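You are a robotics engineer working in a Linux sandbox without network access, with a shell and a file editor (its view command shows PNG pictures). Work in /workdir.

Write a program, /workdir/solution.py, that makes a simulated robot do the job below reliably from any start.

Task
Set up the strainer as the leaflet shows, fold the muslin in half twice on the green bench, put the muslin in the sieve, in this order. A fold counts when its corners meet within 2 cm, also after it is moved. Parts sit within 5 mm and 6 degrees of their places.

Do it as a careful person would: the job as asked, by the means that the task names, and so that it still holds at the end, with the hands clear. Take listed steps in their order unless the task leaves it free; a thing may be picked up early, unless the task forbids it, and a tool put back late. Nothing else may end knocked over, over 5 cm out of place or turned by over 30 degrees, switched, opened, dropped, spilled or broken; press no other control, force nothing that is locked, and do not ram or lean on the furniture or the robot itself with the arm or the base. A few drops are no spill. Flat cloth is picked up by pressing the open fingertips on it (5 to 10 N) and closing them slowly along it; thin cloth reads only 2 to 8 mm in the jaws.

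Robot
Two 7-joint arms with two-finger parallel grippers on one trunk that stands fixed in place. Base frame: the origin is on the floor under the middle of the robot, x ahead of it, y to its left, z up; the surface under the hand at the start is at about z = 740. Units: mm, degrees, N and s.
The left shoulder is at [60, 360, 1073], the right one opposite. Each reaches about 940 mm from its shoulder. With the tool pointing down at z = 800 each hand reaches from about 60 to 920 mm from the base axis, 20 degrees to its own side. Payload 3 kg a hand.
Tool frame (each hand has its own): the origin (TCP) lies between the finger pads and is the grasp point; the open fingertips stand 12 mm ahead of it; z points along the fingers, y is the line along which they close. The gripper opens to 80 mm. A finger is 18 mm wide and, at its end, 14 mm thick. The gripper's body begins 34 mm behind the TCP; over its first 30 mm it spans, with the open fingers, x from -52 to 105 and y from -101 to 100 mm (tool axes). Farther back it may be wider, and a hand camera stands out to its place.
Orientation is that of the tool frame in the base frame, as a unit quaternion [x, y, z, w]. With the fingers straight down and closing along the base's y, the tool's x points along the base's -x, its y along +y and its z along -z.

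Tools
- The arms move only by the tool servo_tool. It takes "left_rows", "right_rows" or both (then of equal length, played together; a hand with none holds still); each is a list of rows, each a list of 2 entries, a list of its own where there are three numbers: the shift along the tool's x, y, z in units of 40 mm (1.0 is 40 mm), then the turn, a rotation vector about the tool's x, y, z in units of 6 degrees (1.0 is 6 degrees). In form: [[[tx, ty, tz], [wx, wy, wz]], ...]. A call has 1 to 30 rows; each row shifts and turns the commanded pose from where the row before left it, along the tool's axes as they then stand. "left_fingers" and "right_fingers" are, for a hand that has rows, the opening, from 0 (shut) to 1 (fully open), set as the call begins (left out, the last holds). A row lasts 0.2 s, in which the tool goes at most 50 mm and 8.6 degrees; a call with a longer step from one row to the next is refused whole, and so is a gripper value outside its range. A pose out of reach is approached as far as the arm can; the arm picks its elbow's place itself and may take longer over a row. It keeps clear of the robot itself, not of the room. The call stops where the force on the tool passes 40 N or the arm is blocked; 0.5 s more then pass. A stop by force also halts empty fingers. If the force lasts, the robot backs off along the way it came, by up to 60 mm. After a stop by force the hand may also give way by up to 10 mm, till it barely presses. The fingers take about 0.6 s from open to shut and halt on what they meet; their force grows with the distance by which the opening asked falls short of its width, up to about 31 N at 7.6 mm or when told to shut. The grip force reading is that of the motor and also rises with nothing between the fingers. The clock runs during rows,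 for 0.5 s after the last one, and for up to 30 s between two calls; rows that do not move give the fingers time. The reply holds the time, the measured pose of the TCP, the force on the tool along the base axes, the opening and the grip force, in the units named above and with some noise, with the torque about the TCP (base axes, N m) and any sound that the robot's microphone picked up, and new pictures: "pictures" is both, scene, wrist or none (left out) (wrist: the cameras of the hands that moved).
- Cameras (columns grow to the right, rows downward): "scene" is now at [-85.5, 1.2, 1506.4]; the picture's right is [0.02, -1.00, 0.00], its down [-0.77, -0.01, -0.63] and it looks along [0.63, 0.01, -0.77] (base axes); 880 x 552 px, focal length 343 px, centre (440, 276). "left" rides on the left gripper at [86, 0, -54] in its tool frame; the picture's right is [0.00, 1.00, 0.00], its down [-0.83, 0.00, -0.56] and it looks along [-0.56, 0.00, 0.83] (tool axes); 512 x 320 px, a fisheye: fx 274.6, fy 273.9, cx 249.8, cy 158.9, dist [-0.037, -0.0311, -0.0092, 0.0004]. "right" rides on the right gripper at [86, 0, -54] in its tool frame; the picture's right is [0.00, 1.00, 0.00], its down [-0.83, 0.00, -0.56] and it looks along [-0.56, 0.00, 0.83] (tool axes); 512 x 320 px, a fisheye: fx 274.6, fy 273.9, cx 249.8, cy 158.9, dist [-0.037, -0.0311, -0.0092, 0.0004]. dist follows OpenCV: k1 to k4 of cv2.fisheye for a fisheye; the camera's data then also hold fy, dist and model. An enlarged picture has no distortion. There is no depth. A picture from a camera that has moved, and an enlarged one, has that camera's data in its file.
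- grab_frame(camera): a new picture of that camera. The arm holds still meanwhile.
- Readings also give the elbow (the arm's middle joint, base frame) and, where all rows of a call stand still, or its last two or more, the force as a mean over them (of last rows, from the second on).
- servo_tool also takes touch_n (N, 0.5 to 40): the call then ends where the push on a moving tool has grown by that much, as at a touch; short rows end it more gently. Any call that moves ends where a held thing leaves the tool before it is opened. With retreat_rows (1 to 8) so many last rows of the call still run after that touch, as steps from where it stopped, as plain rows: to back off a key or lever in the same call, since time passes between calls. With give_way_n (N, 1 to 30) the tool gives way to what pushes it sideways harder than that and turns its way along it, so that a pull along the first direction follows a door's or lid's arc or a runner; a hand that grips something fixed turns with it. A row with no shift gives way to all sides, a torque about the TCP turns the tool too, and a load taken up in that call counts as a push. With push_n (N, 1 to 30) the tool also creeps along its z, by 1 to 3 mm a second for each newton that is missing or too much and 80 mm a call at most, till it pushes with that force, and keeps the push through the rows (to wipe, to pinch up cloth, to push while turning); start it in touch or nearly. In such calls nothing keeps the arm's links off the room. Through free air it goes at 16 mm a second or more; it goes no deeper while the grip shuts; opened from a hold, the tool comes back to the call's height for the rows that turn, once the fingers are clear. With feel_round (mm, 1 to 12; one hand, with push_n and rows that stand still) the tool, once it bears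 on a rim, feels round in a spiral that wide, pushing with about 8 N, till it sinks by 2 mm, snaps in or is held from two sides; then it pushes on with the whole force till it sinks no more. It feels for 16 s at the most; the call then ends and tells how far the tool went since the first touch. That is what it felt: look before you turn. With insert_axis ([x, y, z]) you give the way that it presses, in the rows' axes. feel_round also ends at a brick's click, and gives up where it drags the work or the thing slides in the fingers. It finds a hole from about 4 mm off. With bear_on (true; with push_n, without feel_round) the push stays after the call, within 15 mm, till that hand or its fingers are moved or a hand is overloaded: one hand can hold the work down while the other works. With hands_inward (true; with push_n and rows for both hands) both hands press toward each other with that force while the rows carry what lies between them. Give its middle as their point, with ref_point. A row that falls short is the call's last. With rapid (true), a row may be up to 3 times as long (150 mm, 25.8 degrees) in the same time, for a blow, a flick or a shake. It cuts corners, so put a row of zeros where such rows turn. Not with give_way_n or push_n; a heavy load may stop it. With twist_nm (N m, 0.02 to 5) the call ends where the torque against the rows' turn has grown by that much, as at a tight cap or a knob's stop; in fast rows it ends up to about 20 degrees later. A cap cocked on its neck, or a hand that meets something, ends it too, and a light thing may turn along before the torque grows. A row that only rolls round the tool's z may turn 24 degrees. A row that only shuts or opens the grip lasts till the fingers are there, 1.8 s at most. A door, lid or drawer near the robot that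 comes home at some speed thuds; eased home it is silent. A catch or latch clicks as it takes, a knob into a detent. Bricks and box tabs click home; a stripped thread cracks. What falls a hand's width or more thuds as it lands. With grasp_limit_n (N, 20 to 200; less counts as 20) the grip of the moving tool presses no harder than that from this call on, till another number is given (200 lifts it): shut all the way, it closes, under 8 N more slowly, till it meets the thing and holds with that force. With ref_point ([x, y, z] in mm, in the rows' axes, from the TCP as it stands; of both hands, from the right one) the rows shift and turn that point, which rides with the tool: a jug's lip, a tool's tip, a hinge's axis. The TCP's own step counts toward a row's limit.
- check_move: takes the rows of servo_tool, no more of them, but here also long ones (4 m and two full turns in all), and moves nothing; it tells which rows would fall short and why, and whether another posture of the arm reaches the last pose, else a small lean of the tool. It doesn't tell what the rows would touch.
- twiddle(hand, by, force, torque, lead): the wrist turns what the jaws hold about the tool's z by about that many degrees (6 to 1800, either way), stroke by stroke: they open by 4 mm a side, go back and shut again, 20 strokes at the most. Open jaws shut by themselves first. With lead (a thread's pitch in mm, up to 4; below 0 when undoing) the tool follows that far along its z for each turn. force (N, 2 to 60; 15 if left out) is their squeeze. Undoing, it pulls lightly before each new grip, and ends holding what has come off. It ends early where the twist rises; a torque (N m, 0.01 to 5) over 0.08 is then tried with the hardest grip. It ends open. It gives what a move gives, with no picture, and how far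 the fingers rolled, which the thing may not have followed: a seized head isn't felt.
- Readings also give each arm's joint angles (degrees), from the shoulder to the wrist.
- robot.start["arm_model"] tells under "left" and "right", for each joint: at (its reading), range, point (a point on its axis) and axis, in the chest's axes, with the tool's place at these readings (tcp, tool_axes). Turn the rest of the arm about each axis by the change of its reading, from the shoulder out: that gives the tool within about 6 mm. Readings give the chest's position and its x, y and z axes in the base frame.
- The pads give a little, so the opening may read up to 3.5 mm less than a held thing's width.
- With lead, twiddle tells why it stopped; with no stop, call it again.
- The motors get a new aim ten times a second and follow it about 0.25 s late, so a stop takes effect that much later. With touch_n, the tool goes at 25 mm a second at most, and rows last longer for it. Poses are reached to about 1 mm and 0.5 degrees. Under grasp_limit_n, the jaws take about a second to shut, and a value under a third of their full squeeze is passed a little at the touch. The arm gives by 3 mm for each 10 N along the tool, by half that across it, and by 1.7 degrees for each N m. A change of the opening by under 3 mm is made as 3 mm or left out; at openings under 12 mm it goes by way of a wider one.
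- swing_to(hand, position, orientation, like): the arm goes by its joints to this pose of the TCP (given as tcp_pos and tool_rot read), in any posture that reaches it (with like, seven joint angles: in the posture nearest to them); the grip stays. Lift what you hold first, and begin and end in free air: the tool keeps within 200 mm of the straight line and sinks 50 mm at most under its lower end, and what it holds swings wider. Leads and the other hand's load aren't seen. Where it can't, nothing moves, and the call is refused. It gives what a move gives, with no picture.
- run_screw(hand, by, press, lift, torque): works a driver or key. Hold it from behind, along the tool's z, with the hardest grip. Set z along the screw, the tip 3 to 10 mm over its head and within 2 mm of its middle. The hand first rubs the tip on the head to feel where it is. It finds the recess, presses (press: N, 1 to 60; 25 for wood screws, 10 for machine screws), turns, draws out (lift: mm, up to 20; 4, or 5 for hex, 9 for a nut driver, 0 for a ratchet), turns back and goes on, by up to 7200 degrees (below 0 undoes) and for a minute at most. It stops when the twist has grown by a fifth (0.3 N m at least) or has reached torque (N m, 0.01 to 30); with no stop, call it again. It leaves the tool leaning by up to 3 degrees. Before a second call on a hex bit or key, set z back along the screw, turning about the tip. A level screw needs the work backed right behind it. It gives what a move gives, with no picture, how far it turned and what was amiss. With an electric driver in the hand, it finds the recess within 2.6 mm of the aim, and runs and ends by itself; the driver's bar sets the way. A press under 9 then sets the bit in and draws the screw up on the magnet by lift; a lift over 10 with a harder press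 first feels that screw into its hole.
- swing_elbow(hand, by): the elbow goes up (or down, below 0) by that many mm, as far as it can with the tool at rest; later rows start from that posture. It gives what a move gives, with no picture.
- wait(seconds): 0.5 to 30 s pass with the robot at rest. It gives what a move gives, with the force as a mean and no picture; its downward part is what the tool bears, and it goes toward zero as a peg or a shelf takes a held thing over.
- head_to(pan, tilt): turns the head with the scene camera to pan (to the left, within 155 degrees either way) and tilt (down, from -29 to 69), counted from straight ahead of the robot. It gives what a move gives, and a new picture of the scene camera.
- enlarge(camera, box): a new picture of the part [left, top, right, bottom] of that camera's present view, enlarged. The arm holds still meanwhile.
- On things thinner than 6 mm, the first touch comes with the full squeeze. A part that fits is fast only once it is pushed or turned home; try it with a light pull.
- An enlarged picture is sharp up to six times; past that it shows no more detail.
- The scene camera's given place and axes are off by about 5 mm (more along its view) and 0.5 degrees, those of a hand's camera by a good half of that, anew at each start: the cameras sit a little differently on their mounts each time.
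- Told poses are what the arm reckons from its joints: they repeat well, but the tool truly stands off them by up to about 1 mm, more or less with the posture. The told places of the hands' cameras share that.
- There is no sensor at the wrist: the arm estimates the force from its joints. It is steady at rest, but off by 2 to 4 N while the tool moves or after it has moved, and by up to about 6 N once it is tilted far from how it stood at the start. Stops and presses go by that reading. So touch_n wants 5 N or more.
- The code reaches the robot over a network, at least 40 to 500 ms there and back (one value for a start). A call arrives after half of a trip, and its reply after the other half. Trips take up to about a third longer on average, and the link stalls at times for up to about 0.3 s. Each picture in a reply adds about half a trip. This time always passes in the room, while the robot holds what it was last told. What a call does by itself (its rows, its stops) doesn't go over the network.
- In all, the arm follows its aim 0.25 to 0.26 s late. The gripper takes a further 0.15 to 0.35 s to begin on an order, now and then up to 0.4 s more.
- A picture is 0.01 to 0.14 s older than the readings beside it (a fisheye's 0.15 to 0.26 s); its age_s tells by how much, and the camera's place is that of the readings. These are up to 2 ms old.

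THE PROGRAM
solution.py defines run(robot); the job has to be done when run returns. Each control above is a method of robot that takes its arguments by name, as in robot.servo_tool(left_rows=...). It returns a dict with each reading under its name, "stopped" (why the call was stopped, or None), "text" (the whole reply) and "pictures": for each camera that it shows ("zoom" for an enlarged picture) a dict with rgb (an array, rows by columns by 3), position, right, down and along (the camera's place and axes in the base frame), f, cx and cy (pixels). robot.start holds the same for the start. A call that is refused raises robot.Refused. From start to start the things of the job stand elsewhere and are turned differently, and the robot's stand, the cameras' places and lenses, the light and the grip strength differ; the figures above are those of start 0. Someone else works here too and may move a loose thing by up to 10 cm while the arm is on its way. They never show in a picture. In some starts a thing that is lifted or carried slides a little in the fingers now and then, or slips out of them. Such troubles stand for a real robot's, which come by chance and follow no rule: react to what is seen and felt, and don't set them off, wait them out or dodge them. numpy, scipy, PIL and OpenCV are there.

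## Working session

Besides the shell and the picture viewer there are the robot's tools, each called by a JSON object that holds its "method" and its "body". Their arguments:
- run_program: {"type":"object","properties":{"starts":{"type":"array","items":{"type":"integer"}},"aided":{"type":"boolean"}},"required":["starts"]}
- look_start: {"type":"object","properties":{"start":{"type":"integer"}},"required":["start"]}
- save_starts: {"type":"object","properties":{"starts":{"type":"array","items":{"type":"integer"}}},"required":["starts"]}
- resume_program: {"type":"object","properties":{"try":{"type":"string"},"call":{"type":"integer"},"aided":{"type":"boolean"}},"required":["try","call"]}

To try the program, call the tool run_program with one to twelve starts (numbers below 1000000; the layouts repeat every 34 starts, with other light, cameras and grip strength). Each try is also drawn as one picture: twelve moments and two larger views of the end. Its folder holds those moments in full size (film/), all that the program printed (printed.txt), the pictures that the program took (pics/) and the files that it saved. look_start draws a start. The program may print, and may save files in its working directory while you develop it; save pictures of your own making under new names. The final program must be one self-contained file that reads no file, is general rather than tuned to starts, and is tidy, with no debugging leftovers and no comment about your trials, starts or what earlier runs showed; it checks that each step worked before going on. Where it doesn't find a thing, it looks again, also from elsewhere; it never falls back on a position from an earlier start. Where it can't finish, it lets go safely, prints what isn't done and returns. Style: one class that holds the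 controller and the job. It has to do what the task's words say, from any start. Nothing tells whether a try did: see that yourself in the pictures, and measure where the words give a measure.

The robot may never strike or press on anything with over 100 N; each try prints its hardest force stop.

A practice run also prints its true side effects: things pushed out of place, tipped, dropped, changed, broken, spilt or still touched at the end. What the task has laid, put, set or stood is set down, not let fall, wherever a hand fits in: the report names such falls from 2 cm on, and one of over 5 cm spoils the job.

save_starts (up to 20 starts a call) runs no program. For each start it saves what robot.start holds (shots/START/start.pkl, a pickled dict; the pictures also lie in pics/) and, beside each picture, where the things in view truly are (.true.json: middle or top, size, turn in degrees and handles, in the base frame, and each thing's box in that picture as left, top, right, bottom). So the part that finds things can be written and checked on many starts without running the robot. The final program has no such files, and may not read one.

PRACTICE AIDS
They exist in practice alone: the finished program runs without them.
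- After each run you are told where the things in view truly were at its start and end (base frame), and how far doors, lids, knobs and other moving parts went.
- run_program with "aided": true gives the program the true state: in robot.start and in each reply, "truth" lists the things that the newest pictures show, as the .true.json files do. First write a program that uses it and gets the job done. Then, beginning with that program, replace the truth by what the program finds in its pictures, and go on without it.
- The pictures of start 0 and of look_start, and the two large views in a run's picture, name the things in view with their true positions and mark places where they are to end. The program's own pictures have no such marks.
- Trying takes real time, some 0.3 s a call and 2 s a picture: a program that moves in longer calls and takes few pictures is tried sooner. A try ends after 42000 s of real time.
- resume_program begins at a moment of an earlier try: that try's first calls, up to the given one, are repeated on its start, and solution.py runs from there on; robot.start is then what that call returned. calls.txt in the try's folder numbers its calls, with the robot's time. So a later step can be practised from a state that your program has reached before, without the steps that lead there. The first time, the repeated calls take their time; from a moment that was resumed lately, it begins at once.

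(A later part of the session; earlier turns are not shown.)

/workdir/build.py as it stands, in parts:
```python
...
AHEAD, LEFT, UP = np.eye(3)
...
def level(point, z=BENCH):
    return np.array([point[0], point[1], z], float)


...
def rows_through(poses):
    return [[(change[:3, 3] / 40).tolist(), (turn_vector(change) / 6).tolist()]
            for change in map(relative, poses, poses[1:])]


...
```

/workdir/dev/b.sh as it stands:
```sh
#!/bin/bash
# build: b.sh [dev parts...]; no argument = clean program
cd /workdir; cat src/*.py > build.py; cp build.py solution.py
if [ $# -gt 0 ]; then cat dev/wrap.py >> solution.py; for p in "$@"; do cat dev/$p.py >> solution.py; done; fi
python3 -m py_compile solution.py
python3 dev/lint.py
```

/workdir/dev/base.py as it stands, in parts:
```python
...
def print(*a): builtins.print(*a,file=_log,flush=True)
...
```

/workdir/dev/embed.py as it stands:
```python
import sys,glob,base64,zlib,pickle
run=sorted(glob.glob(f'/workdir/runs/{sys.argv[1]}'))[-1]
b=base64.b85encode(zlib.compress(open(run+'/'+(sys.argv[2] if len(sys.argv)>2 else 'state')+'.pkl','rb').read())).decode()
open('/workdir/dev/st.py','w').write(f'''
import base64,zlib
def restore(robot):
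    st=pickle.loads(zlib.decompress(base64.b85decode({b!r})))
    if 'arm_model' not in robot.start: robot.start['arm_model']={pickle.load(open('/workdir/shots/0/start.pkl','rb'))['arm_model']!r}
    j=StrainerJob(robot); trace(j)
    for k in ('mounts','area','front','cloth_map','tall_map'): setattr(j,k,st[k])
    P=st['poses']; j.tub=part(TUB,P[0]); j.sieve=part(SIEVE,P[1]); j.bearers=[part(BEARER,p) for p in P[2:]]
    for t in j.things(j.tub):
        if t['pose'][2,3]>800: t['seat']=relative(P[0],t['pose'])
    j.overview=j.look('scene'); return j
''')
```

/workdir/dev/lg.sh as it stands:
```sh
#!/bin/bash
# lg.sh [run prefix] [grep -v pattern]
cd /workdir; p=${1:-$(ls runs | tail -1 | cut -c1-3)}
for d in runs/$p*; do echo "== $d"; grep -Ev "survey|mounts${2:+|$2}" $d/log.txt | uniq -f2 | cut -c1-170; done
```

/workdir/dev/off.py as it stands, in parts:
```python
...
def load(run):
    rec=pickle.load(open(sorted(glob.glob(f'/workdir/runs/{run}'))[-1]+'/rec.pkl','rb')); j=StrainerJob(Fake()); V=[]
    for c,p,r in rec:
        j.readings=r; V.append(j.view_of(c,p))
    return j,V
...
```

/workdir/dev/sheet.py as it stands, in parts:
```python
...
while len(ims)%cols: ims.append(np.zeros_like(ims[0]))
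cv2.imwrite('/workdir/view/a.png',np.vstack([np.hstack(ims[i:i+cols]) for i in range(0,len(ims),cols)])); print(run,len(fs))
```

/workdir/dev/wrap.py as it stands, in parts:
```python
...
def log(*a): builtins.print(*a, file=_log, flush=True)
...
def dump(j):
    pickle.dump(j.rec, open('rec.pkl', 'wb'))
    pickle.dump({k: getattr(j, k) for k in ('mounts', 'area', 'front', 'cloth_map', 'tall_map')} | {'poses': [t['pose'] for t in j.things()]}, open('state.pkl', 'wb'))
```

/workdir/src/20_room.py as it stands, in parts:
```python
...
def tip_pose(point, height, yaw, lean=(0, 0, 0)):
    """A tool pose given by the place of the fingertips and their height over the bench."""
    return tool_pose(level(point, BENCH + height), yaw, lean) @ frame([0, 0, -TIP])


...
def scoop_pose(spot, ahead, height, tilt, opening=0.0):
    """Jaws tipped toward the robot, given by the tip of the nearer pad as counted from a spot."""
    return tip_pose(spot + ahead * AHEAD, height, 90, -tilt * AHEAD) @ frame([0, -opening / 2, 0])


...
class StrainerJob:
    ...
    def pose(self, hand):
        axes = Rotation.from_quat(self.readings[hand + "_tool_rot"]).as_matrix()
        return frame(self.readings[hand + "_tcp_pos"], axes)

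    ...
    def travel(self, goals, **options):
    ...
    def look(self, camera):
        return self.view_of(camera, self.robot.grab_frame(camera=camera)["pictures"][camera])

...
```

{"method": "run_program", "body": {"starts": [144,138,156,146], "aided": true}}

```text
start 144: the program ran to its end; ended at 461 s after 243 calls; force stops 0; side effects: none; picture: runs/051_start144/film.png
truly, at the start (base frame, mm): straining tub middle [562.0, -428.0, 777.0], turned 161.0 degrees; wooden bearer middle [338.0, 210.0, 759.0], turned -85.0 degrees; wooden bearer middle [321.0, -109.0, 759.0], turned -78.0 degrees; wooden bearer middle [312.0, -434.0, 759.0], turned -88.0 degrees; sieve middle [558.0, 233.0, 758.0], turned 116.0 degrees; muslin middle [573.0, -99.0, 740.0], its own corners [[391.0, 51.0, 741.0], [423.0, -270.0, 741.0], [745.0, -245.0, 741.0], [713.0, 77.0, 741.0]], 100% lying open; green bench top [620.0, -100.0, 740.0], turned -90.0 degrees; sieve top [558.0, 233.0, 744.0], turned 116.0 degrees; leaflet middle [853.0, -67.0, 873.0], turned -92.0 degrees
truly, at the end (base frame, mm): straining tub middle [562.0, -427.0, 777.0], turned 161.0 degrees; sieve middle [564.0, -428.0, 841.0], turned -19.0 degrees; muslin middle [397.0, -4.0, 742.0], its own corners [[235.0, -79.0, 725.0], [235.0, -79.0, 734.0], [556.0, -82.0, 742.0], [551.0, -77.0, 741.0]], 53% lying open; green bench top [620.0, -100.0, 740.0], turned -90.0 degrees

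start 138: the program ran to its end; ended at 520 s after 222 calls; force stops 0; side effects: none; picture: runs/051_start138/film.png
truly, at the start (base frame, mm): straining tub middle [615.0, -385.0, 777.0], turned -19.0 degrees; wooden bearer middle [444.0, 285.0, 759.0], turned 95.0 degrees; wooden bearer middle [385.0, -25.0, 759.0], turned -93.0 degrees; wooden bearer middle [391.0, -322.0, 759.0], turned -92.0 degrees; sieve middle [636.0, 266.0, 758.0], turned -85.0 degrees; muslin middle [579.0, -69.0, 740.0], its own corners [[400.0, 84.0, 741.0], [427.0, -238.0, 741.0], [750.0, -217.0, 741.0], [722.0, 105.0, 741.0]], 100% lying open; green bench top [670.0, -50.0, 740.0], turned -90.0 degrees; sieve top [636.0, 266.0, 744.0], turned -85.0 degrees; leaflet middle [887.0, -76.0, 873.0], turned -91.0 degrees
truly, at the end (base frame, mm): straining tub middle [615.0, -385.0, 777.0], turned -19.0 degrees; wooden bearer middle [592.0, -456.0, 814.0], turned -19.0 degrees; wooden bearer middle [615.0, -385.0, 814.0], turned 161.0 degrees; wooden bearer middle [640.0, -314.0, 814.0], turned -19.0 degrees; sieve middle [614.0, -385.0, 841.0], turned -19.0 degrees; muslin middle [591.0, -391.0, 842.0], its own corners [[689.0, -481.0, 836.0], [668.0, -484.0, 848.0], [646.0, -463.0, 845.0], [448.0, -397.0, 818.0]], 27% lying open; green bench top [670.0, -50.0, 740.0], turned -90.0 degrees; sieve top [614.0, -385.0, 827.0], turned -19.0 degrees

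start 156: the program ran to its end; ended at 160 s after 94 calls; force stops 0; side effects: none; picture: runs/051_start156/film.png
truly, at the start (base frame, mm): straining tub middle [716.0, -581.0, 777.0], turned 74.0 degrees; wooden bearer middle [539.0, 191.0, 759.0], turned 107.0 degrees; wooden bearer middle [543.0, -153.0, 759.0], turned 90.0 degrees; wooden bearer middle [518.0, -460.0, 759.0], turned -93.0 degrees; sieve middle [778.0, 217.0, 758.0], turned -154.0 degrees; muslin middle [717.0, -147.0, 750.0], its own corners [[567.0, -52.0, 741.0], [624.0, -286.0, 741.0], [834.0, -243.0, 741.0], [809.0, 2.0, 741.0]], 57% lying open; green bench top [820.0, -150.0, 740.0], turned -90.0 degrees; sieve top [778.0, 217.0, 744.0], turned -154.0 degrees
truly, at the end (base frame, mm): straining tub middle [707.0, -615.0, 777.0], turned 75.0 degrees; wooden bearer middle [540.0, 191.0, 759.0], turned 107.0 degrees; wooden bearer middle [706.0, -593.0, 795.0], turned 83.0 degrees; wooden bearer middle [779.0, -635.0, 814.0], turned 75.0 degrees; sieve middle [778.0, 217.0, 758.0], turned -154.0 degrees; muslin middle [717.0, -147.0, 750.0], its own corners [[567.0, -52.0, 741.0], [624.0, -286.0, 741.0], [834.0, -243.0, 741.0], [809.0, 2.0, 741.0]], 57% lying open; green bench top [820.0, -150.0, 740.0], turned -90.0 degrees; sieve top [778.0, 217.0, 744.0], turned -154.0 degrees

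start 146: the program ran to its end; ended at 332 s after 176 calls; force stops 0; side effects: none; picture: runs/051_start146/film.png
truly, at the start (base frame, mm): straining tub middle [751.0, -448.0, 777.0], turned 117.0 degrees; wooden bearer middle [489.0, 422.0, 759.0], turned 81.0 degrees; wooden bearer middle [438.0, -4.0, 759.0], turned -91.0 degrees; wooden bearer middle [518.0, -384.0, 759.0], turned 81.0 degrees; sieve middle [687.0, 338.0, 758.0], turned 10.0 degrees; muslin middle [667.0, 3.0, 750.0], its own corners [[517.0, 98.0, 741.0], [574.0, -136.0, 741.0], [784.0, -93.0, 741.0], [759.0, 152.0, 741.0]], 57% lying open; green bench top [770.0, 0.0, 740.0], turned -90.0 degrees; sieve top [687.0, 338.0, 744.0], turned 10.0 degrees
truly, at the end (base frame, mm): straining tub middle [751.0, -448.0, 777.0], turned 117.0 degrees; wooden bearer middle [489.0, 422.0, 759.0], turned 81.0 degrees; wooden bearer middle [817.0, -413.0, 814.0], turned 117.0 degrees; wooden bearer middle [514.0, -339.0, 749.0], turned 75.0 degrees; sieve middle [687.0, 338.0, 758.0], turned 10.0 degrees; muslin middle [667.0, 3.0, 750.0], its own corners [[517.0, 98.0, 741.0], [574.0, -136.0, 741.0], [784.0, -93.0, 741.0], [759.0, 152.0, 741.0]], 57% lying open; green bench top [770.0, 0.0, 740.0], turned -90.0 degrees; sieve top [687.0, 338.0, 744.0], turned 10.0 degrees
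```

```bash
cd /workdir && dev/lg.sh "" " take |  rub 2.0"
```

```text
== runs/051_start138
[129 278s] front 309.5 300.0
[132 284s] cloth [[400,80],[430,-238],[746,-215],[719,103]] a0.98 T [[400,84,1],[427,-238,1],[750,-217,1],[722,105,1]]
[146 314s] cloth [[328,200],[320,-117],[636,-134],[648,183]] a0.97 T [[326,200,1],[321,-121,1],[642,-134,1],[649,189,1]]
[155 339s]   jaws [2.1, 2.4]
[164 369s] cloth [[296,117],[282,-39],[597,-44],[610,117]] a0.49 T [[283,-34,-22],[284,-40,-10],[602,-43,2],[596,-40,1]]
[168 380s]   infeasible
[176 394s]   jaws [3.6]
[176 394s]   tilt 31
[183 417s] cloth [[498,132],[464,-24],[616,-47],[646,100]] a0.25 T [[608,-36,16],[620,-47,1],[601,-38,1],[595,-34,1]]
[193 443s] cloth [[296,26],[302,-130],[453,-112],[456,38]] a0.26 T [[306,-116,16],[298,-130,1],[304,-109,1],[306,-102,0]]
[202 466s] cloth [[279,31],[273,-124],[429,-120],[444,30]] a0.26 T [[281,-115,12],[280,-129,-13],[286,-108,-11],[288,-101,-11]]
[206 477s]   infeasible
[214 491s]   jaws [4.5]
[214 491s]   tilt 31
[215 496s]   jaws [3.1]
[222 519s] END
== runs/051_start144
[74 131s] STOP stopped in row 2 (right hand): the held thing left the tool; the commanded pose is now the measured one
[74 133s] PRINT Trying again: stopped in row 2 (right hand): the held thing left the tool; the commanded pose is now the measured one
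[130 240s]   held [ 4.   0.4 -1.9] [ 0.4 -0.2 -0.3]
[156 285s] front 261.1 252.0
[159 292s] cloth [[390,47],[425,-271],[743,-242],[708,76]] a0.98 T [[391,51,1],[423,-270,1],[745,-245,1],[713,77,1]]
[172 319s] cloth [[278,154],[312,-164],[631,-136],[596,182]] a0.98 T [[279,159,1],[310,-163,1],[633,-138,1],[601,184,1]]
[181 339s]   jaws [2.1, 2.1]
[190 369s] cloth [[248,77],[234,-80],[552,-84],[567,77]] a0.49 T [[235,-79,-15],[235,-79,-6],[556,-82,2],[551,-77,1]]
[194 379s]   infeasible
[197 379s] PRINT Trying again: there is no room for the hand before the bench
[201 389s] cloth [[248,77],[234,-80],[552,-84],[567,77]] a0.49 T [[235,-79,-15],[235,-79,-6],[556,-82,2],[551,-77,1]]
[205 399s]   infeasible
[208 399s] PRINT Trying again: there is no room for the hand before the bench
[212 408s] cloth [[248,77],[234,-80],[552,-84],[567,77]] a0.49 T [[235,-79,-15],[235,-79,-6],[556,-82,2],[551,-77,1]]
[216 418s]   infeasible
[219 418s] PRINT Trying again: there is no room for the hand before the bench
[223 428s] cloth [[248,77],[234,-80],[552,-84],[567,77]] a0.49 T [[235,-79,-15],[235,-79,-6],[556,-82,2],[551,-77,1]]
[227 438s]   infeasible
[230 438s] PRINT Trying again: there is no room for the hand before the bench
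[234 447s] cloth [[248,77],[234,-80],[552,-84],[567,77]] a0.49 T [[235,-79,-15],[235,-79,-6],[556,-82,2],[551,-77,1]]
[238 457s]   infeasible
[241 457s] PRINT Trying again: there is no room for the hand before the bench
[242 460s] PRINT Stopped: it did not work in the tries allowed. Not done: fold the muslin and lay it in the sieve.
[243 460s] END
== runs/051_start146
[53 101s] STOP stopped in row 11 (right hand): the held thing left the tool; the commanded pose is now the measured one
[53 104s] PRINT Trying again: stopped in row 11 (right hand): the held thing left the tool; the commanded pose is now the measured one
[60 121s] PRINT Trying again: the bearer is not where it was seen
[175 331s] PRINT Stopped: it did not work in the tries allowed. Not done: set up the strainer; find the bench's edge; fold the muslin and lay it in the sieve.
[176 331s] END
== runs/051_start156
[24 42s] STOP stopped in row 15 (right hand): the held thing left the tool; the commanded pose is now the measured one
[24 46s] PRINT Trying again: stopped in row 15 (right hand): the held thing left the tool; the commanded pose is now the measured one
[66 122s] PRINT Trying again: the tub is not where it was seen
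[72 141s] PRINT Trying again: the tub is not to be seen
[93 143s] PRINT Stopped: it did not work in the tries allowed. Not done: set up the strainer; find the bench's edge; fold the muslin and lay it in the sieve.
[94 143s] END
```

```bash
cd /workdir && cat > dev/calls.py <<'E'
"""calls.py cols width run:call,call ... : pictures by call number"""
import sys,pickle,glob,cv2,numpy as np
cols=int(sys.argv[1]); W=int(sys.argv[2]); H=int(W*.627); ims=[]
for a in sys.argv[3:]:
    run,cs=a.split(':'); rec=pickle.load(open(sorted(glob.glob(f'/workdir/runs/*{run}'))[-1]+'/rec.pkl','rb'))
    for c in cs.split(','):
        lo,hi=(c.split('-')*2)[:2]
        for cam,p,r in rec:
            if int(lo)<=r['call']<=int(hi):
                im=np.ascontiguousarray(p['rgb'][...,::-1]); k=min(W/im.shape[1],H/im.shape[0]); im=cv2.resize(im,None,fx=k,fy=k,interpolation=cv2.INTER_AREA)
                o=np.zeros((H,W,3),np.uint8); o[:im.shape[0],:im.shape[1]]=im[:H,:W]; cv2.putText(o,f"{run[-3:]}:{r['call']} {cam}",(4,16),0,.5,(0,255,255),1); ims.append(o)
while len(ims)%cols: ims.append(ims[0]*0)
cv2.imwrite('/workdir/view/a.png',np.vstack([np.hstack(ims[i:i+cols]) for i in range(0,len(ims),cols)])); print(len(ims))
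E
python3 dev/calls.py 3 420 t138:164,167,183,222 t156:58-66,72 t146:57,64; grep -v survey runs/051_start156/log.txt | sed -n 2,12p | cut -c1-120; grep take runs/051_start146/log.txt | cut -c1-100; grep survey runs/051_start146/log.txt | tail -1
```

```text
12
[15 28s] take r bearer 544 -151 759 g -62 0 
[24 42s] STOP stopped in row 15 (right hand): the held thing left the tool; the commanded pose is now the measured one
[24 46s] PRINT Trying again: stopped in row 15 (right hand): the held thing left the tool; the commanded pose is now the
[28 51s] take r bearer 518 -460 759 g -62 0 
[44 79s]   rub 2.0 [-0.   0.2  5.1] [-0.3 -2.2  0.3]
[56 100s] take r bearer 540 193 759 g -62 0 
[66 122s] PRINT Trying again: the tub is not where it was seen
[72 141s] PRINT Trying again: the tub is not to be seen
[74 143s] PRINT Trying again: the tub is not to be seen
[75 143s] PRINT Trying again: the tub is not to be seen
[76 143s] PRINT Trying again: the tub is not to be seen
[15 30s] take r bearer 437 -5 759 g -62 0 
[42 82s] take r bearer 518 -384 759 g -62 18 
[58 115s] take r bearer 505 -337 759 g -62 12 
[63 125s] take r bearer 505 -337 759 g -62 12 
[68 134s] take r bearer 505 -337 759 g -62 12 
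[73 143s] take r bearer 505 -337 759 g -62 12 
[78 152s] take r bearer 505 -337 759 g -62 12 
[86 166s] take r bearer 505 -337 759 g -62 12 
[91 176s] take r bearer 505 -337 759 g -62 12 
[96 185s] take r bearer 505 -337 759 g -62 12 
[104 198s] take r bearer 505 -337 759 g -62 12 
[109 208s] take r bearer 505 -337 759 g -62 12 
[114 217s] take r bearer 505 -337 759 g -62 12 
[119 226s] take r bearer 505 -337 759 g -62 12 
[124 236s] take r bearer 505 -337 759 g -62 12 
[129 245s] take r bearer 505 -337 759 g -62 12 
[134 254s] take r bearer 505 -337 759 g -62 12 
[139 264s] take r bearer 505 -337 759 g -62 12 
[144 273s] take r bearer 505 -337 759 g -62 12 
[150 284s] take r bearer 505 -337 759 g -62 12 
[155 293s] take r bearer 505 -337 759 g -62 12 
[160 302s] take r bearer 505 -337 759 g -62 12 
[165 312s] take r bearer 505 -337 759 g -62 12 
[170 321s] take r bearer 505 -337 759 g -62 12 
[169 321s] survey [ 751 -447  740]0.99 [687 338 740]0.99 [488 421 759]0.96 [ 818 -413  814]0.95 [ 505 -337  759]0.87
```

View /workdir/view/a.png

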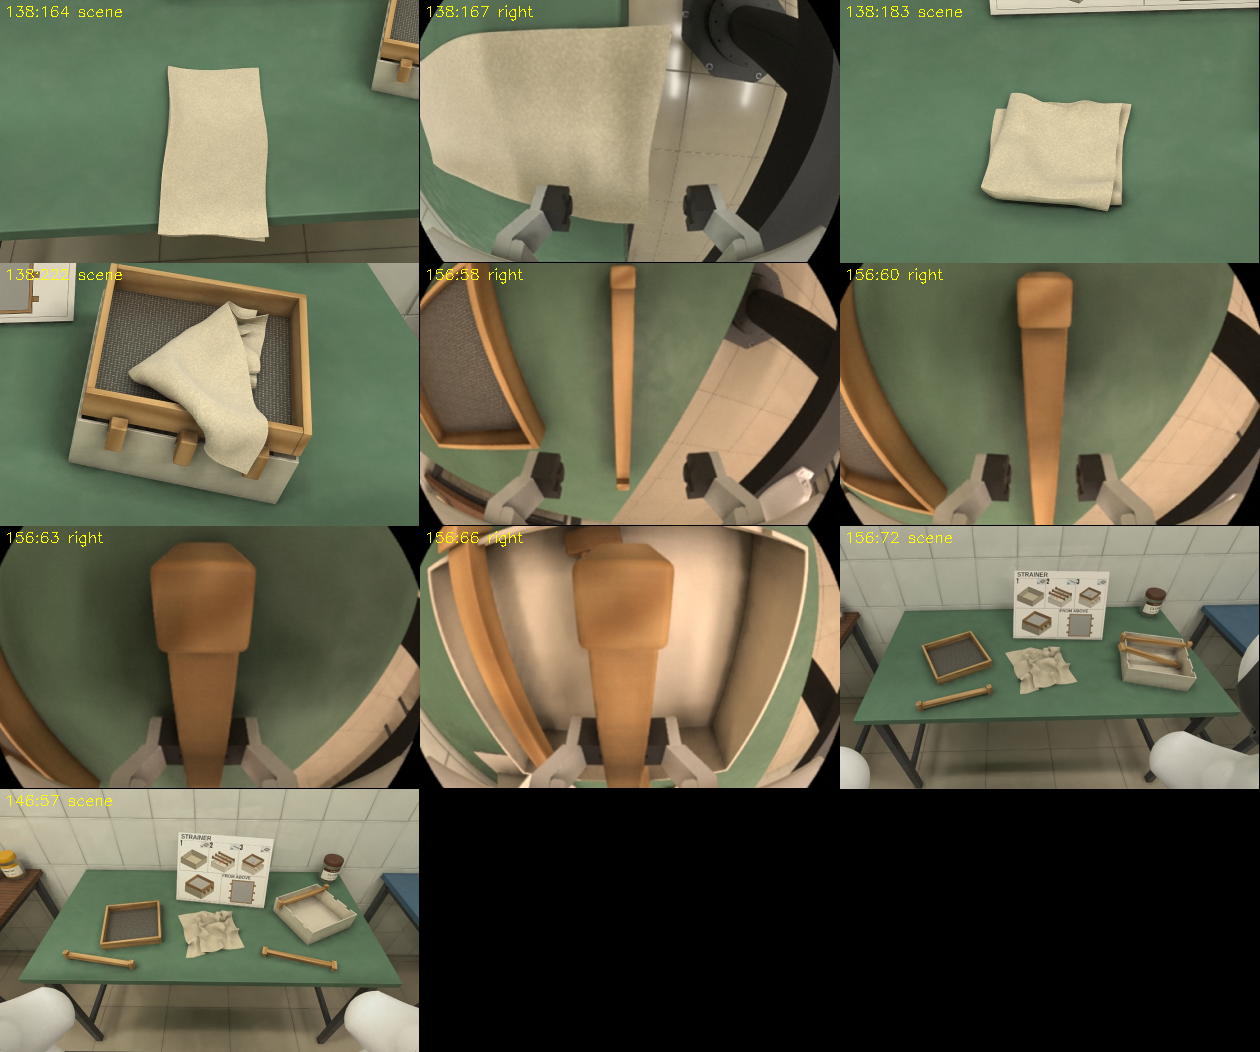

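```bash
cd /workdir && grep survey runs/051_start156/log.txt | cut -c1-150; python3 dev/embed.py 051_start144; cat > dev/r6.py <<'E'
def run(robot):
    j=restore(robot)
    try:
        j.travel({'right':tip_pose((330,0),80,90)},opening=56)
        def chk(tag,poses):
            t=j.robot.check_move(right_rows=rows_through([j.pose('right')]+poses))['text']; log(tag,t[t.find('(')+1:][:95])
        for x in (130,160,175,190,205): chk(f'down {x}',[tip_pose((x,0),60,90),tip_pose((x,0),-40,90)])
        spot=level((261,0))
        for tilt in (45,35,25,15):
            for a,z in ((-40,-18),(-4,-18),(-4,0)): chk((tilt,a,z),[scoop_pose(spot,a,60,tilt,56),scoop_pose(spot,a,z,tilt,56)])
        j.travel({'right':tip_pose((250,-80),90,90,-30*LEFT)}); j.look('right')
        j.robot.head_to(pan=0,tilt=69); j.look('scene')
    except Exception: log(*[l for l in traceback.format_exc().splitlines() if "^" not in l][-3:])
    finally: dump(j)
E
dev/b.sh st r6
```

```text
[3 5s] survey [ 705 -583  740]0.87 [761 204 740]0.56 [ 507 -464  759]0.93 [ 531 -159  759]0.87 [526 178 759]0.81
[14 28s] survey [ 716 -580  740]0.98 [778 219 740]0.97 [ 518 -460  759]0.96 [ 544 -151  759]0.95 [540 193 759]0.97
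[27 51s] survey [ 716 -580  740]0.92 [778 219 740]0.97 [ 518 -460  759]0.96 [540 193 759]0.96 [ 738 -583  759]0.74
[55 100s] survey [ 715 -580  740]0.94 [778 219 740]0.97 [ 787 -602  814]0.96 [540 193 759]0.97 [ 738 -583  759]0.77
```

{"method": "resume_program", "body": {"try": "051_start144", "call": 190}}

```text
start 144: the program ran to its end; ended at 386 s after 23 calls; force stops 0; side effects: none; picture: runs/052_start144/film.png
truly, at the start (base frame, mm): straining tub middle [562.0, -428.0, 777.0], turned 161.0 degrees; wooden bearer middle [338.0, 210.0, 759.0], turned -85.0 degrees; wooden bearer middle [321.0, -109.0, 759.0], turned -78.0 degrees; wooden bearer middle [312.0, -434.0, 759.0], turned -88.0 degrees; sieve middle [558.0, 233.0, 758.0], turned 116.0 degrees; muslin middle [573.0, -99.0, 740.0], its own corners [[391.0, 51.0, 741.0], [423.0, -270.0, 741.0], [745.0, -245.0, 741.0], [713.0, 77.0, 741.0]], 100% lying open; green bench top [620.0, -100.0, 740.0], turned -90.0 degrees; sieve top [558.0, 233.0, 744.0], turned 116.0 degrees; leaflet middle [853.0, -67.0, 873.0], turned -92.0 degrees
truly, at the end (base frame, mm): straining tub middle [562.0, -427.0, 777.0], turned 161.0 degrees; wooden bearer middle [538.0, -499.0, 814.0], turned 161.0 degrees; wooden bearer middle [587.0, -357.0, 814.0], turned -18.0 degrees; sieve middle [564.0, -429.0, 841.0], turned -19.0 degrees; muslin middle [393.0, -3.0, 742.0], its own corners [[234.0, -77.0, 719.0], [233.0, -80.0, 730.0], [552.0, -82.0, 742.0], [547.0, -77.0, 741.0]], 52% lying open; green bench top [620.0, -100.0, 740.0], turned -90.0 degrees; sieve top [564.0, -429.0, 827.0], turned 161.0 degrees
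```

```bash
cd /workdir && cat runs/052*/log.txt; python3 dev/calls.py 2 600 052_start144:5-40
```

```text
down 130 row 2: the arm would meet the robot's body; short by 46.0 mm and 0.0 degrees; no clear posture 
down 160 row 2: the arm would meet the robot's body; short by 46.0 mm and 0.0 degrees; no clear posture 
down 175 row 2: the arm would meet the robot's body; short by 45.0 mm and 0.0 degrees; no clear posture 
down 190 row 2: the arm would meet the robot's body; short by 45.0 mm and 0.0 degrees; no clear posture 
down 205 row 2: the arm would meet the robot's body; short by 45.0 mm and 0.0 degrees; no clear posture 
(45, -40, -18) row 2: the arm would meet the robot's body; short by 37.0 mm and 0.0 degrees; no clear posture 
(45, -4, -18) row 2: the arm would meet the robot's body; short by 30.0 mm and 0.0 degrees; no clear posture 
(45, -4, 0) row 2: the arm would meet the robot's body; short by 12.0 mm and 0.0 degrees; no clear posture 
(35, -40, -18) row 2: the arm would meet the robot's body; short by 22.0 mm and 0.0 degrees; no clear posture 
(35, -4, -18) row 2: the arm would meet the robot's body; short by 13.0 mm and 0.0 degrees; no clear posture 
(35, -4, 0) every row is in reach
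(25, -40, -18) row 2: the arm would meet the robot's body; short by 9.0 mm and 0.0 degrees; no clear posture r
(25, -4, -18) every row is in reach
(25, -4, 0) every row is in reach
(15, -40, -18) every row is in reach
(15, -4, -18) every row is in reach
(15, -4, 0) every row is in reach
2
```

View /workdir/view/a.png

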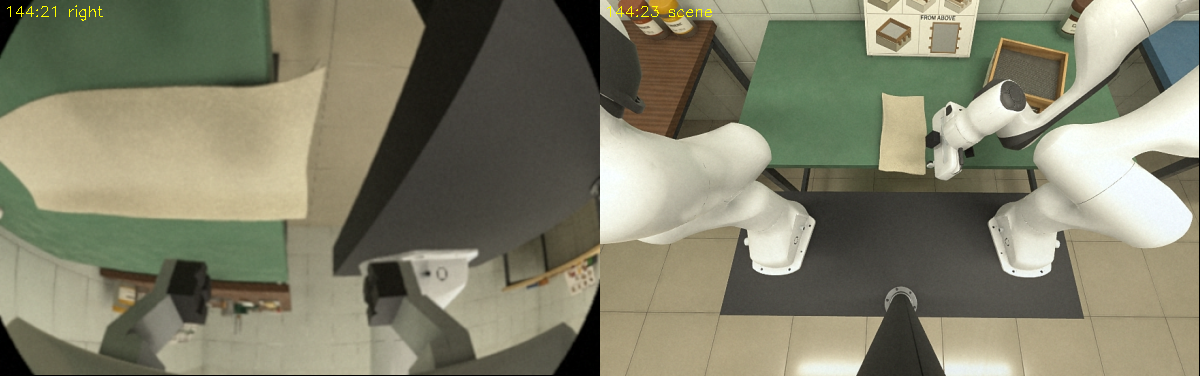

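```bash
cd /workdir && wc -l src/*.py && cat src/10_head.py
```

```text
  368 src/10_head.py
   40 src/15_cloth_vision.py
  447 src/20_room.py
  238 src/30_strainer.py
  224 src/40_muslin.py
   53 src/90_job.py
 1370 total
"""Set up the strainer, fold the muslin in half twice and lay it in the sieve.

Lengths are in mm and angles in degrees; poses are 4 x 4 matrices in the base frame.
"""
from itertools import islice, product

import cv2
import numpy as np
from scipy import ndimage
from scipy.spatial.transform import Rotation

HANDS = ("left", "right")
SIDE = {"left": 1, "right": -1}
BENCH = 740.0
AHEAD, LEFT, UP = np.eye(3)
TIP = 12.0                       # from the TCP to the fingertips
STILL = [[0, 0, 0], [0, 0, 0]]

# Colours, and their tints (log R/G, log B/G) counted from the tint of the bench.
GREEN, CREAM, WOOD, OTHER, UNSEEN = range(5)
TINTS = np.float32([[0, 0], [0.30, 0.06], [0.27, 0.2], [0.47, -0.17], [-0.3, 0.5]])
TINT_COLOURS = np.uint8([GREEN, CREAM, CREAM, WOOD, OTHER])

NOTCHES = (-75.0, 0.0, 75.0)
RIM = 75.0                       # height of the tub
BAR = 18.0                       # width and height of a bearer's bar
BLOCK = 38.0                     # height of its end blocks
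BEVEL = 0.35                     # wooden edges are rounded
NOTCH_FLOOR = 65.0
SIEVE_WALL = 113.5               # from the sieve's middle to the middle of a wall
MESH = 4.0                       # from the sieve's foot to its mesh
CLOTH = 323.0                    # side of the muslin
SQUARE = np.array([[-1, 1, 0], [-1, -1, 0], [1, -1, 0], [1, 1, 0]]) / 2


# ---------------------------------------------------------------- geometry

def unit(vector):
    vector = np.asarray(vector, float)
    return vector / np.maximum(np.linalg.norm(vector, axis=-1, keepdims=True), 1e-9)


def heading(angle):
    return np.array([np.cos(np.radians(angle)), np.sin(np.radians(angle)), 0.0])


def bearing(vector):
    return np.degrees(np.arctan2(vector[1], vector[0]))


def wrap(angle, period=360):
    return (angle + period / 2) % period - period / 2


def level(point, z=BENCH):
    return np.array([point[0], point[1], z], float)


def span(a, b):
    """Distance between two points as seen from above."""
    return float(np.hypot(a[0] - b[0], a[1] - b[1]))


def turn(vector):
    return Rotation.from_rotvec(vector, degrees=True).as_matrix()


def turn_vector(matrix):
    return Rotation.from_matrix(matrix[:3, :3]).as_rotvec(degrees=True)


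def frame(position, axes=np.eye(3)):
    pose = np.eye(4)
    pose[:3, :3], pose[:3, 3] = axes, position
    return pose


def shifted(pose, by):
    return frame(pose[:3, 3] + by, pose[:3, :3])


def at_height(pose, z):
    return frame(level(pose[:3, 3], z), pose[:3, :3])


def place(pose, points):
    return np.asarray(points, float) @ pose[:3, :3].T + pose[:3, 3]


def relative(base, pose):
    return np.linalg.inv(base) @ pose


def between(a, b, share):
    axes = a[:3, :3] @ turn(turn_vector(relative(a, b)) * share)
    return frame(a[:3, 3] + (b[:3, 3] - a[:3, 3]) * share, axes)


def rows_through(poses):
    return [[(change[:3, 3] / 40).tolist(), (turn_vector(change) / 6).tolist()]
            for change in map(relative, poses, poses[1:])]


def tool_pose(position, yaw=0.0, lean=(0, 0, 0)):
    """Fingers down, camera behind the heading yaw, wrist tipped toward lean by its length."""
    return frame(position, turn(np.cross(UP, lean)) @ turn(UP * yaw) @ np.diag([-1.0, 1, -1]))


def tool_yaw(pose):
    return bearing(np.cross(pose[:3, 1], UP) - pose[:3, 0])


def shoulder(hand):
    return np.array([60.0, 360.0 * SIDE[hand], 1073.0])


def first_hits(origin, rays, boxes):
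    """Distance along each ray to each box, infinite where it misses."""
    with np.errstate(divide="ignore", invalid="ignore"):
        ends = (boxes - origin) / rays[:, None, None]
    enter, leave = ends.min(2).max(2), ends.max(2).min(2)
    return np.where((enter < leave) & (enter > 0), enter, np.inf)


# ---------------------------------------------------------------- shapes of the parts

def corners_of(boxes):
    """Boxes given as (x0, x1, y0, y1, z0, z1), as pairs of a low and a high corner."""
    return np.sort(np.reshape(np.array(boxes, float), (-1, 3, 2))).transpose(0, 2, 1)


def solid(colour, boxes, lining=()):
    """A union of boxes with points along its convex edges; a pale lining only hides things."""
    tones = np.array([colour] * len(boxes) + [CREAM] * len(lining))
    boxes = corners_of(boxes)
    edges = []
    for box, axis, i, j in product(boxes, range(3), (0, 1), (0, 1)):
        u, v = (axis + 1) % 3, (axis + 2) % 3
        count = int(np.ptp(box[:, axis]) / 7) + 3
        for share in (np.arange(count) + 0.5) / count:
            point = box[0] + share * (box[1] - box[0])
            point[u], point[v] = box[i, u], box[j, v]
            edges.append((point, np.eye(3)[u] * (2 * i - 1), np.eye(3)[v] * (2 * j - 1)))
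    edges = np.array(edges)
    for a, b in ((1, 1), (1, -1), (-1, 1)):
        probe = (edges[:, 0] + 0.2 * (a * edges[:, 1] + b * edges[:, 2]))[:, None]
        edges = edges[~((probe >= boxes[:, 0]) & (probe <= boxes[:, 1])).all(2).any(1)]
    if colour == WOOD:
        edges[:, 0] -= BEVEL * (edges[:, 1] + edges[:, 2])
    return {"colour": colour, "boxes": np.vstack([boxes, corners_of(lining)]), "tones": tones,
            "edges": edges}


def tub_shape(half=120.0, wall=4.0, notch=20.0):
    cuts = [-half] + [y + s * notch / 2 for y in NOTCHES for s in (-1, 1)] + [half]
    boxes = [(-half, half, -half, half, 0, wall)]
    for s in (-1, 1):
        across = (s * (half - wall), s * half)
        boxes += [(-half, half, *across, 0, RIM), (*across, -half, half, 0, NOTCH_FLOOR)]
        boxes += [(*across, a, b, NOTCH_FLOOR, RIM) for a, b in zip(cuts[::2], cuts[1::2])]
    return solid(CREAM, boxes)


def bearer_shape(half=139.5):
    bar = (-BAR / 2, BAR / 2)
    blocks = [(s * (half - BAR), s * half, *bar, -BLOCK / 2, BLOCK / 2) for s in (-1, 1)]
    return solid(WOOD, [(BAR - half, half - BAR, *bar, *bar)] + blocks)


def sieve_shape(half=118.0, wall=9.0, height=36.0):
    boxes = []
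    for s in (-1, 1):
        across = (s * (half - wall), s * half)
        boxes += [(-half, half, *across, 0, height), (*across, -half, half, 0, height)]
    return solid(WOOD, boxes, [(wall - half, half - wall, wall - half, half - wall, 0, MESH)])


def hand_shape(opening):
    """What the fingers hide from their own camera."""
    boxes = []
    for s in (-1, 1):
        boxes += [(-12, 12, s * (opening / 2 - 1), s * (opening / 2 + 22), -40, TIP + 3),
                  (-18, 18, s * (opening / 2 + 5), s * (opening / 2 + 60), -60, -5)]
    return {"boxes": corners_of(boxes), "tones": np.full(len(boxes), OTHER)}


# The origin lies in the middle of the foot; that of a bearer in the middle of its bar.
TUB, BEARER, SIEVE = tub_shape(), bearer_shape(), sieve_shape()

# How far a pose may be off (shift, turn): resting flat, free, in the jaws, on a camera's mount.
FLAT = np.array([30, 30, 0.05, 0.01, 0.01, 10.0])
FREE = np.array([30, 30, 15, 6, 6, 10.0])
HELD = np.array([20, 0.7, 8, 1.5, 6, 0.4])
MOUNT = {"scene": np.array([5, 5, 9, 0.5, 0.5, 0.5]),
         "left": np.array([3, 3, 5, 0.3, 0.3, 0.3]),
         "right": np.array([3, 3, 5, 0.3, 0.3, 0.3])}


def part(shape, pose, freedom=FLAT):
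    return {"shape": shape, "pose": pose, "freedom": freedom, "match": 0.0}


# ---------------------------------------------------------------- pictures

def camera_pose(view):
    return view["told"] @ frame(view["mount"][:3], turn(view["mount"][3:]))


def project(view, points):
    """Pixel columns and rows of base-frame points; -1 for those out of sight."""
    x, y, z = np.moveaxis(place(np.linalg.inv(camera_pose(view)), points), -1, 0)
    radius = np.hypot(x, y) + 1e-9
    angle = np.arctan2(radius, z)
    if view.get("dist") is None:
        scale, seen = 1 / np.maximum(z, 1e-3), z > 0
    else:
        scale = angle * np.polyval([*view["dist"][::-1], 1], angle ** 2) / radius
        seen = angle < 0.95
    return (np.where(seen, view["cx"] + view["f"] * scale * x, -1),
            np.where(seen, view["cy"] + view.get("fy", view["f"]) * scale * y, -1))


def colours_at(view, points):
    column, row = project(view, points)
    return ndimage.map_coordinates(view["colours"], [row, column], order=0, cval=UNSEEN)


def rgb_at(view, points):
    column, row = project(view, points)
    return cv2.remap(view["smooth"], np.float32(column), np.float32(row), cv2.INTER_LINEAR)


def ground_grid(low, high, cell, z=BENCH):
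    """Points of a level rectangle: the first index runs along x, the second along y."""
    x, y = np.mgrid[low[0]:high[0]:cell, low[1]:high[1]:cell]
    return np.dstack([x, y, np.full(x.shape, z)])


def cast(view, points, things):
    """Distance from the camera to the first of the things toward each point, and its colour."""
    eye = camera_pose(view)[:3, 3]
    rays = unit(points - eye)
    depth, colour = np.full(len(rays), np.inf), np.full(len(rays), GREEN)
    for thing in things:
        pose = thing["pose"]
        hits = first_hits(place(np.linalg.inv(pose), eye), rays @ pose[:3, :3],
                          thing["shape"]["boxes"])
        colour = np.where(hits.min(1) < depth, thing["shape"]["tones"][hits.argmin(1)], colour)
        depth = np.minimum(depth, hits.min(1))
    return depth, colour


def outline(view, thing, things):
    """Points where the thing should stand out from another colour, normals, size of a pixel."""
    pose, shape = thing["pose"], thing["shape"]
    points = place(pose, shape["edges"][:, 0])
    a, b = (shape["edges"][:, i] @ pose[:3, :3].T for i in (1, 2))
    sight = points - camera_pose(view)[:3, 3]
    normals = unit(np.cross(np.cross(a, b), sight))
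    normals *= np.sign((normals * (a + b)).sum(1))[:, None]
    keep = ((a * sight).sum(1) * (b * sight).sum(1) < 0) & (colours_at(view, points) != UNSEEN)
    points, normals, distance = points[keep], normals[keep], np.linalg.norm(sight[keep], axis=1)
    pixel = distance / view["f"]
    depth, behind = cast(view, points + (2.2 * pixel[:, None] + 0.7) * normals, things + view["hand"])
    keep = (depth > distance) & (behind != shape["colour"]) & (behind != OTHER)
    return points[keep], normals[keep], pixel[keep]


def filled(view, thing, others):
    """The share of the thing's visible surface that shows its colour."""
    edges = thing["shape"]["edges"]
    points = place(thing["pose"], edges[:, 0] - 4 * (edges[:, 1] + edges[:, 2]))
    in_front = cast(view, points, others)[0] > np.linalg.norm(points - camera_pose(view)[:3, 3], axis=1)
    colours = colours_at(view, points)[in_front]
    return ((colours == thing["shape"]["colour"]).sum() + 5) / ((colours != UNSEEN).sum() + 5)


def find_edges(view, colour, points, normals, reach):
    """How far along each normal the colour ends, and where it does end within the reach."""
    steps = np.linspace(-1.25, 1.25, 41)
    probes = points[:, None] + normals[:, None] * (reach[:, None] * steps)[..., None]
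    colours = colours_at(view, probes)
    inside = (colours == colour) * 1.0 - ((colours != colour) & (colours != UNSEEN))
    total = np.cumsum(inside, 1)
    change = (2 * total[:, 4:-4] - total[:, :-8] - total[:, 8:]) / 8
    best = np.argmax(change - 0.2 * np.abs(steps[4:-4]), 1)
    slope = (np.diff(rgb_at(view, probes), axis=1) ** 2).sum(2) ** 1.5 + 1e-6
    slope *= np.abs(np.arange(40) - 4 - best[:, None]) <= 7
    offset = slope @ (steps[1:] + steps[:-1]) / 2 / slope.sum(1) * reach
    return offset, change.max(1) > 0.7


def leverage(pose, points, normals):
    """How far the points go along their normals as the pose shifts and turns in its own axes."""
    moments = np.radians(np.cross(points - pose[:3, 3], normals))
    return np.hstack([normals @ pose[:3, :3], moments @ pose[:3, :3]])


def fit(views, movers, others=(), reaches=(16, 10, 6, 3, 3), cameras=()):
    """Move the parts, and the cameras named, till their outlines agree with the views.

    Each part's match becomes the share of its outline that was seen in place.
    """
    mounts = {view["camera"]: view["mount"] for view in views if view["camera"] in cameras}
    slack = np.concatenate([m["freedom"] for m in movers] + [MOUNT[name] for name in mounts])
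    moved = np.concatenate([np.zeros(6 * len(movers)), *mounts.values()])
    for reach in reaches:
        rows, offsets, noises = [np.zeros((0, len(slack)))], [[]], [[]]
        for index, thing in enumerate(movers):
            matched = [np.zeros(4)]
            for view in views:
                points, normals, pixel = outline(view, thing, [*movers, *others])
                if not len(points):
                    continue
                offset, found = find_edges(view, thing["shape"]["colour"], points, normals,
                                           np.maximum(reach, 4 * pixel))
                matched.append(found & (np.abs(offset) < np.maximum(2, 1.5 * pixel)))
                row = np.zeros((len(points), len(slack) // 6, 6))
                row[:, index] = leverage(thing["pose"], points, normals)
                if view["camera"] in mounts:
                    column = len(movers) + list(mounts).index(view["camera"])
                    row[:, column] = -leverage(camera_pose(view), points, normals)
                rows.append(row.reshape(len(points), -1)[found])
                offsets.append(offset[found])
                noises.append(np.hypot(0.2, 0.5 * pixel[found]))
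            thing["match"] = np.concatenate(matched).mean()
        rows, offsets, noises = np.vstack(rows), np.concatenate(offsets), np.concatenate(noises)
        step = np.zeros(len(slack))
        for scale in (reach, reach / 2, reach / 4, reach / 6, reach / 6):
            misfit = (offsets - rows @ step) / np.maximum(scale, 1.5 * noises)
            weighted = rows.T / (1 + misfit ** 2) / (3 * noises) ** 2
            step = np.linalg.solve(weighted @ rows + np.diag(slack ** -2.0),
                                   weighted @ offsets - moved / slack ** 2)
        moved += step
        steps = step.reshape(-1, 6)
        for thing, change in zip(movers, steps):
            thing["pose"] = thing["pose"] @ frame(change[:3], turn(change[3:]))
        for mount, change in zip(mounts.values(), steps[len(movers):]):
            mount += change


def likely_poses(view, shape, z, area, known, count):
    """The level poses at height z at which the part's footprint is best filled by its colour."""
    cell = 4.0
    grid = ground_grid(*area, cell, z)
    boxes = shape["boxes"][shape["tones"] == shape["colour"]]
    bottom, top = boxes[:, 0, 2].min(), BAR / 2 if shape is BEARER else boxes[:, 1, 2].max()
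    mask = np.ones(grid.shape[:2], bool)
    for height in (bottom + 8, top - 4):
        mask &= colours_at(view, grid + UP * height) == shape["colour"]
        mask[mask] = cast(view, grid[mask] + UP * height, known)[1] != shape["colour"]
    patch = ground_grid((-200, -200), (201, 201), cell, 0)[..., None, :]
    yaws = np.arange(0, 180 if shape is BEARER else 90, 3)
    scores = []
    for yaw in yaws:
        local = (patch @ turn(UP * yaw))[..., :2]
        gap = np.maximum(boxes[:, 0, :2] - local, local - boxes[:, 1, :2]).max(-1).min(-1)
        core, band = gap <= 0, (gap > 8) & (gap < 22)
        scores.append(cv2.filter2D(np.float32(mask), -1, core / core.sum() - 0.7 * band / band.sum(),
                                   borderType=cv2.BORDER_CONSTANT))
    best, which = np.max(scores, 0), np.argmax(scores, 0)
    poses = []
    while len(poses) < count and best.max() > 0.3:
        spot = np.unravel_index(best.argmax(), best.shape)
        poses.append(frame(grid[spot], turn(UP * yaws[which[spot]])))
        local = np.abs(place(np.linalg.inv(poses[-1]), grid)[..., :2])
        best[(local < 1.5 * boxes[:, 1, :2].max(0) + 8).all(2)] = 0
    return poses
```

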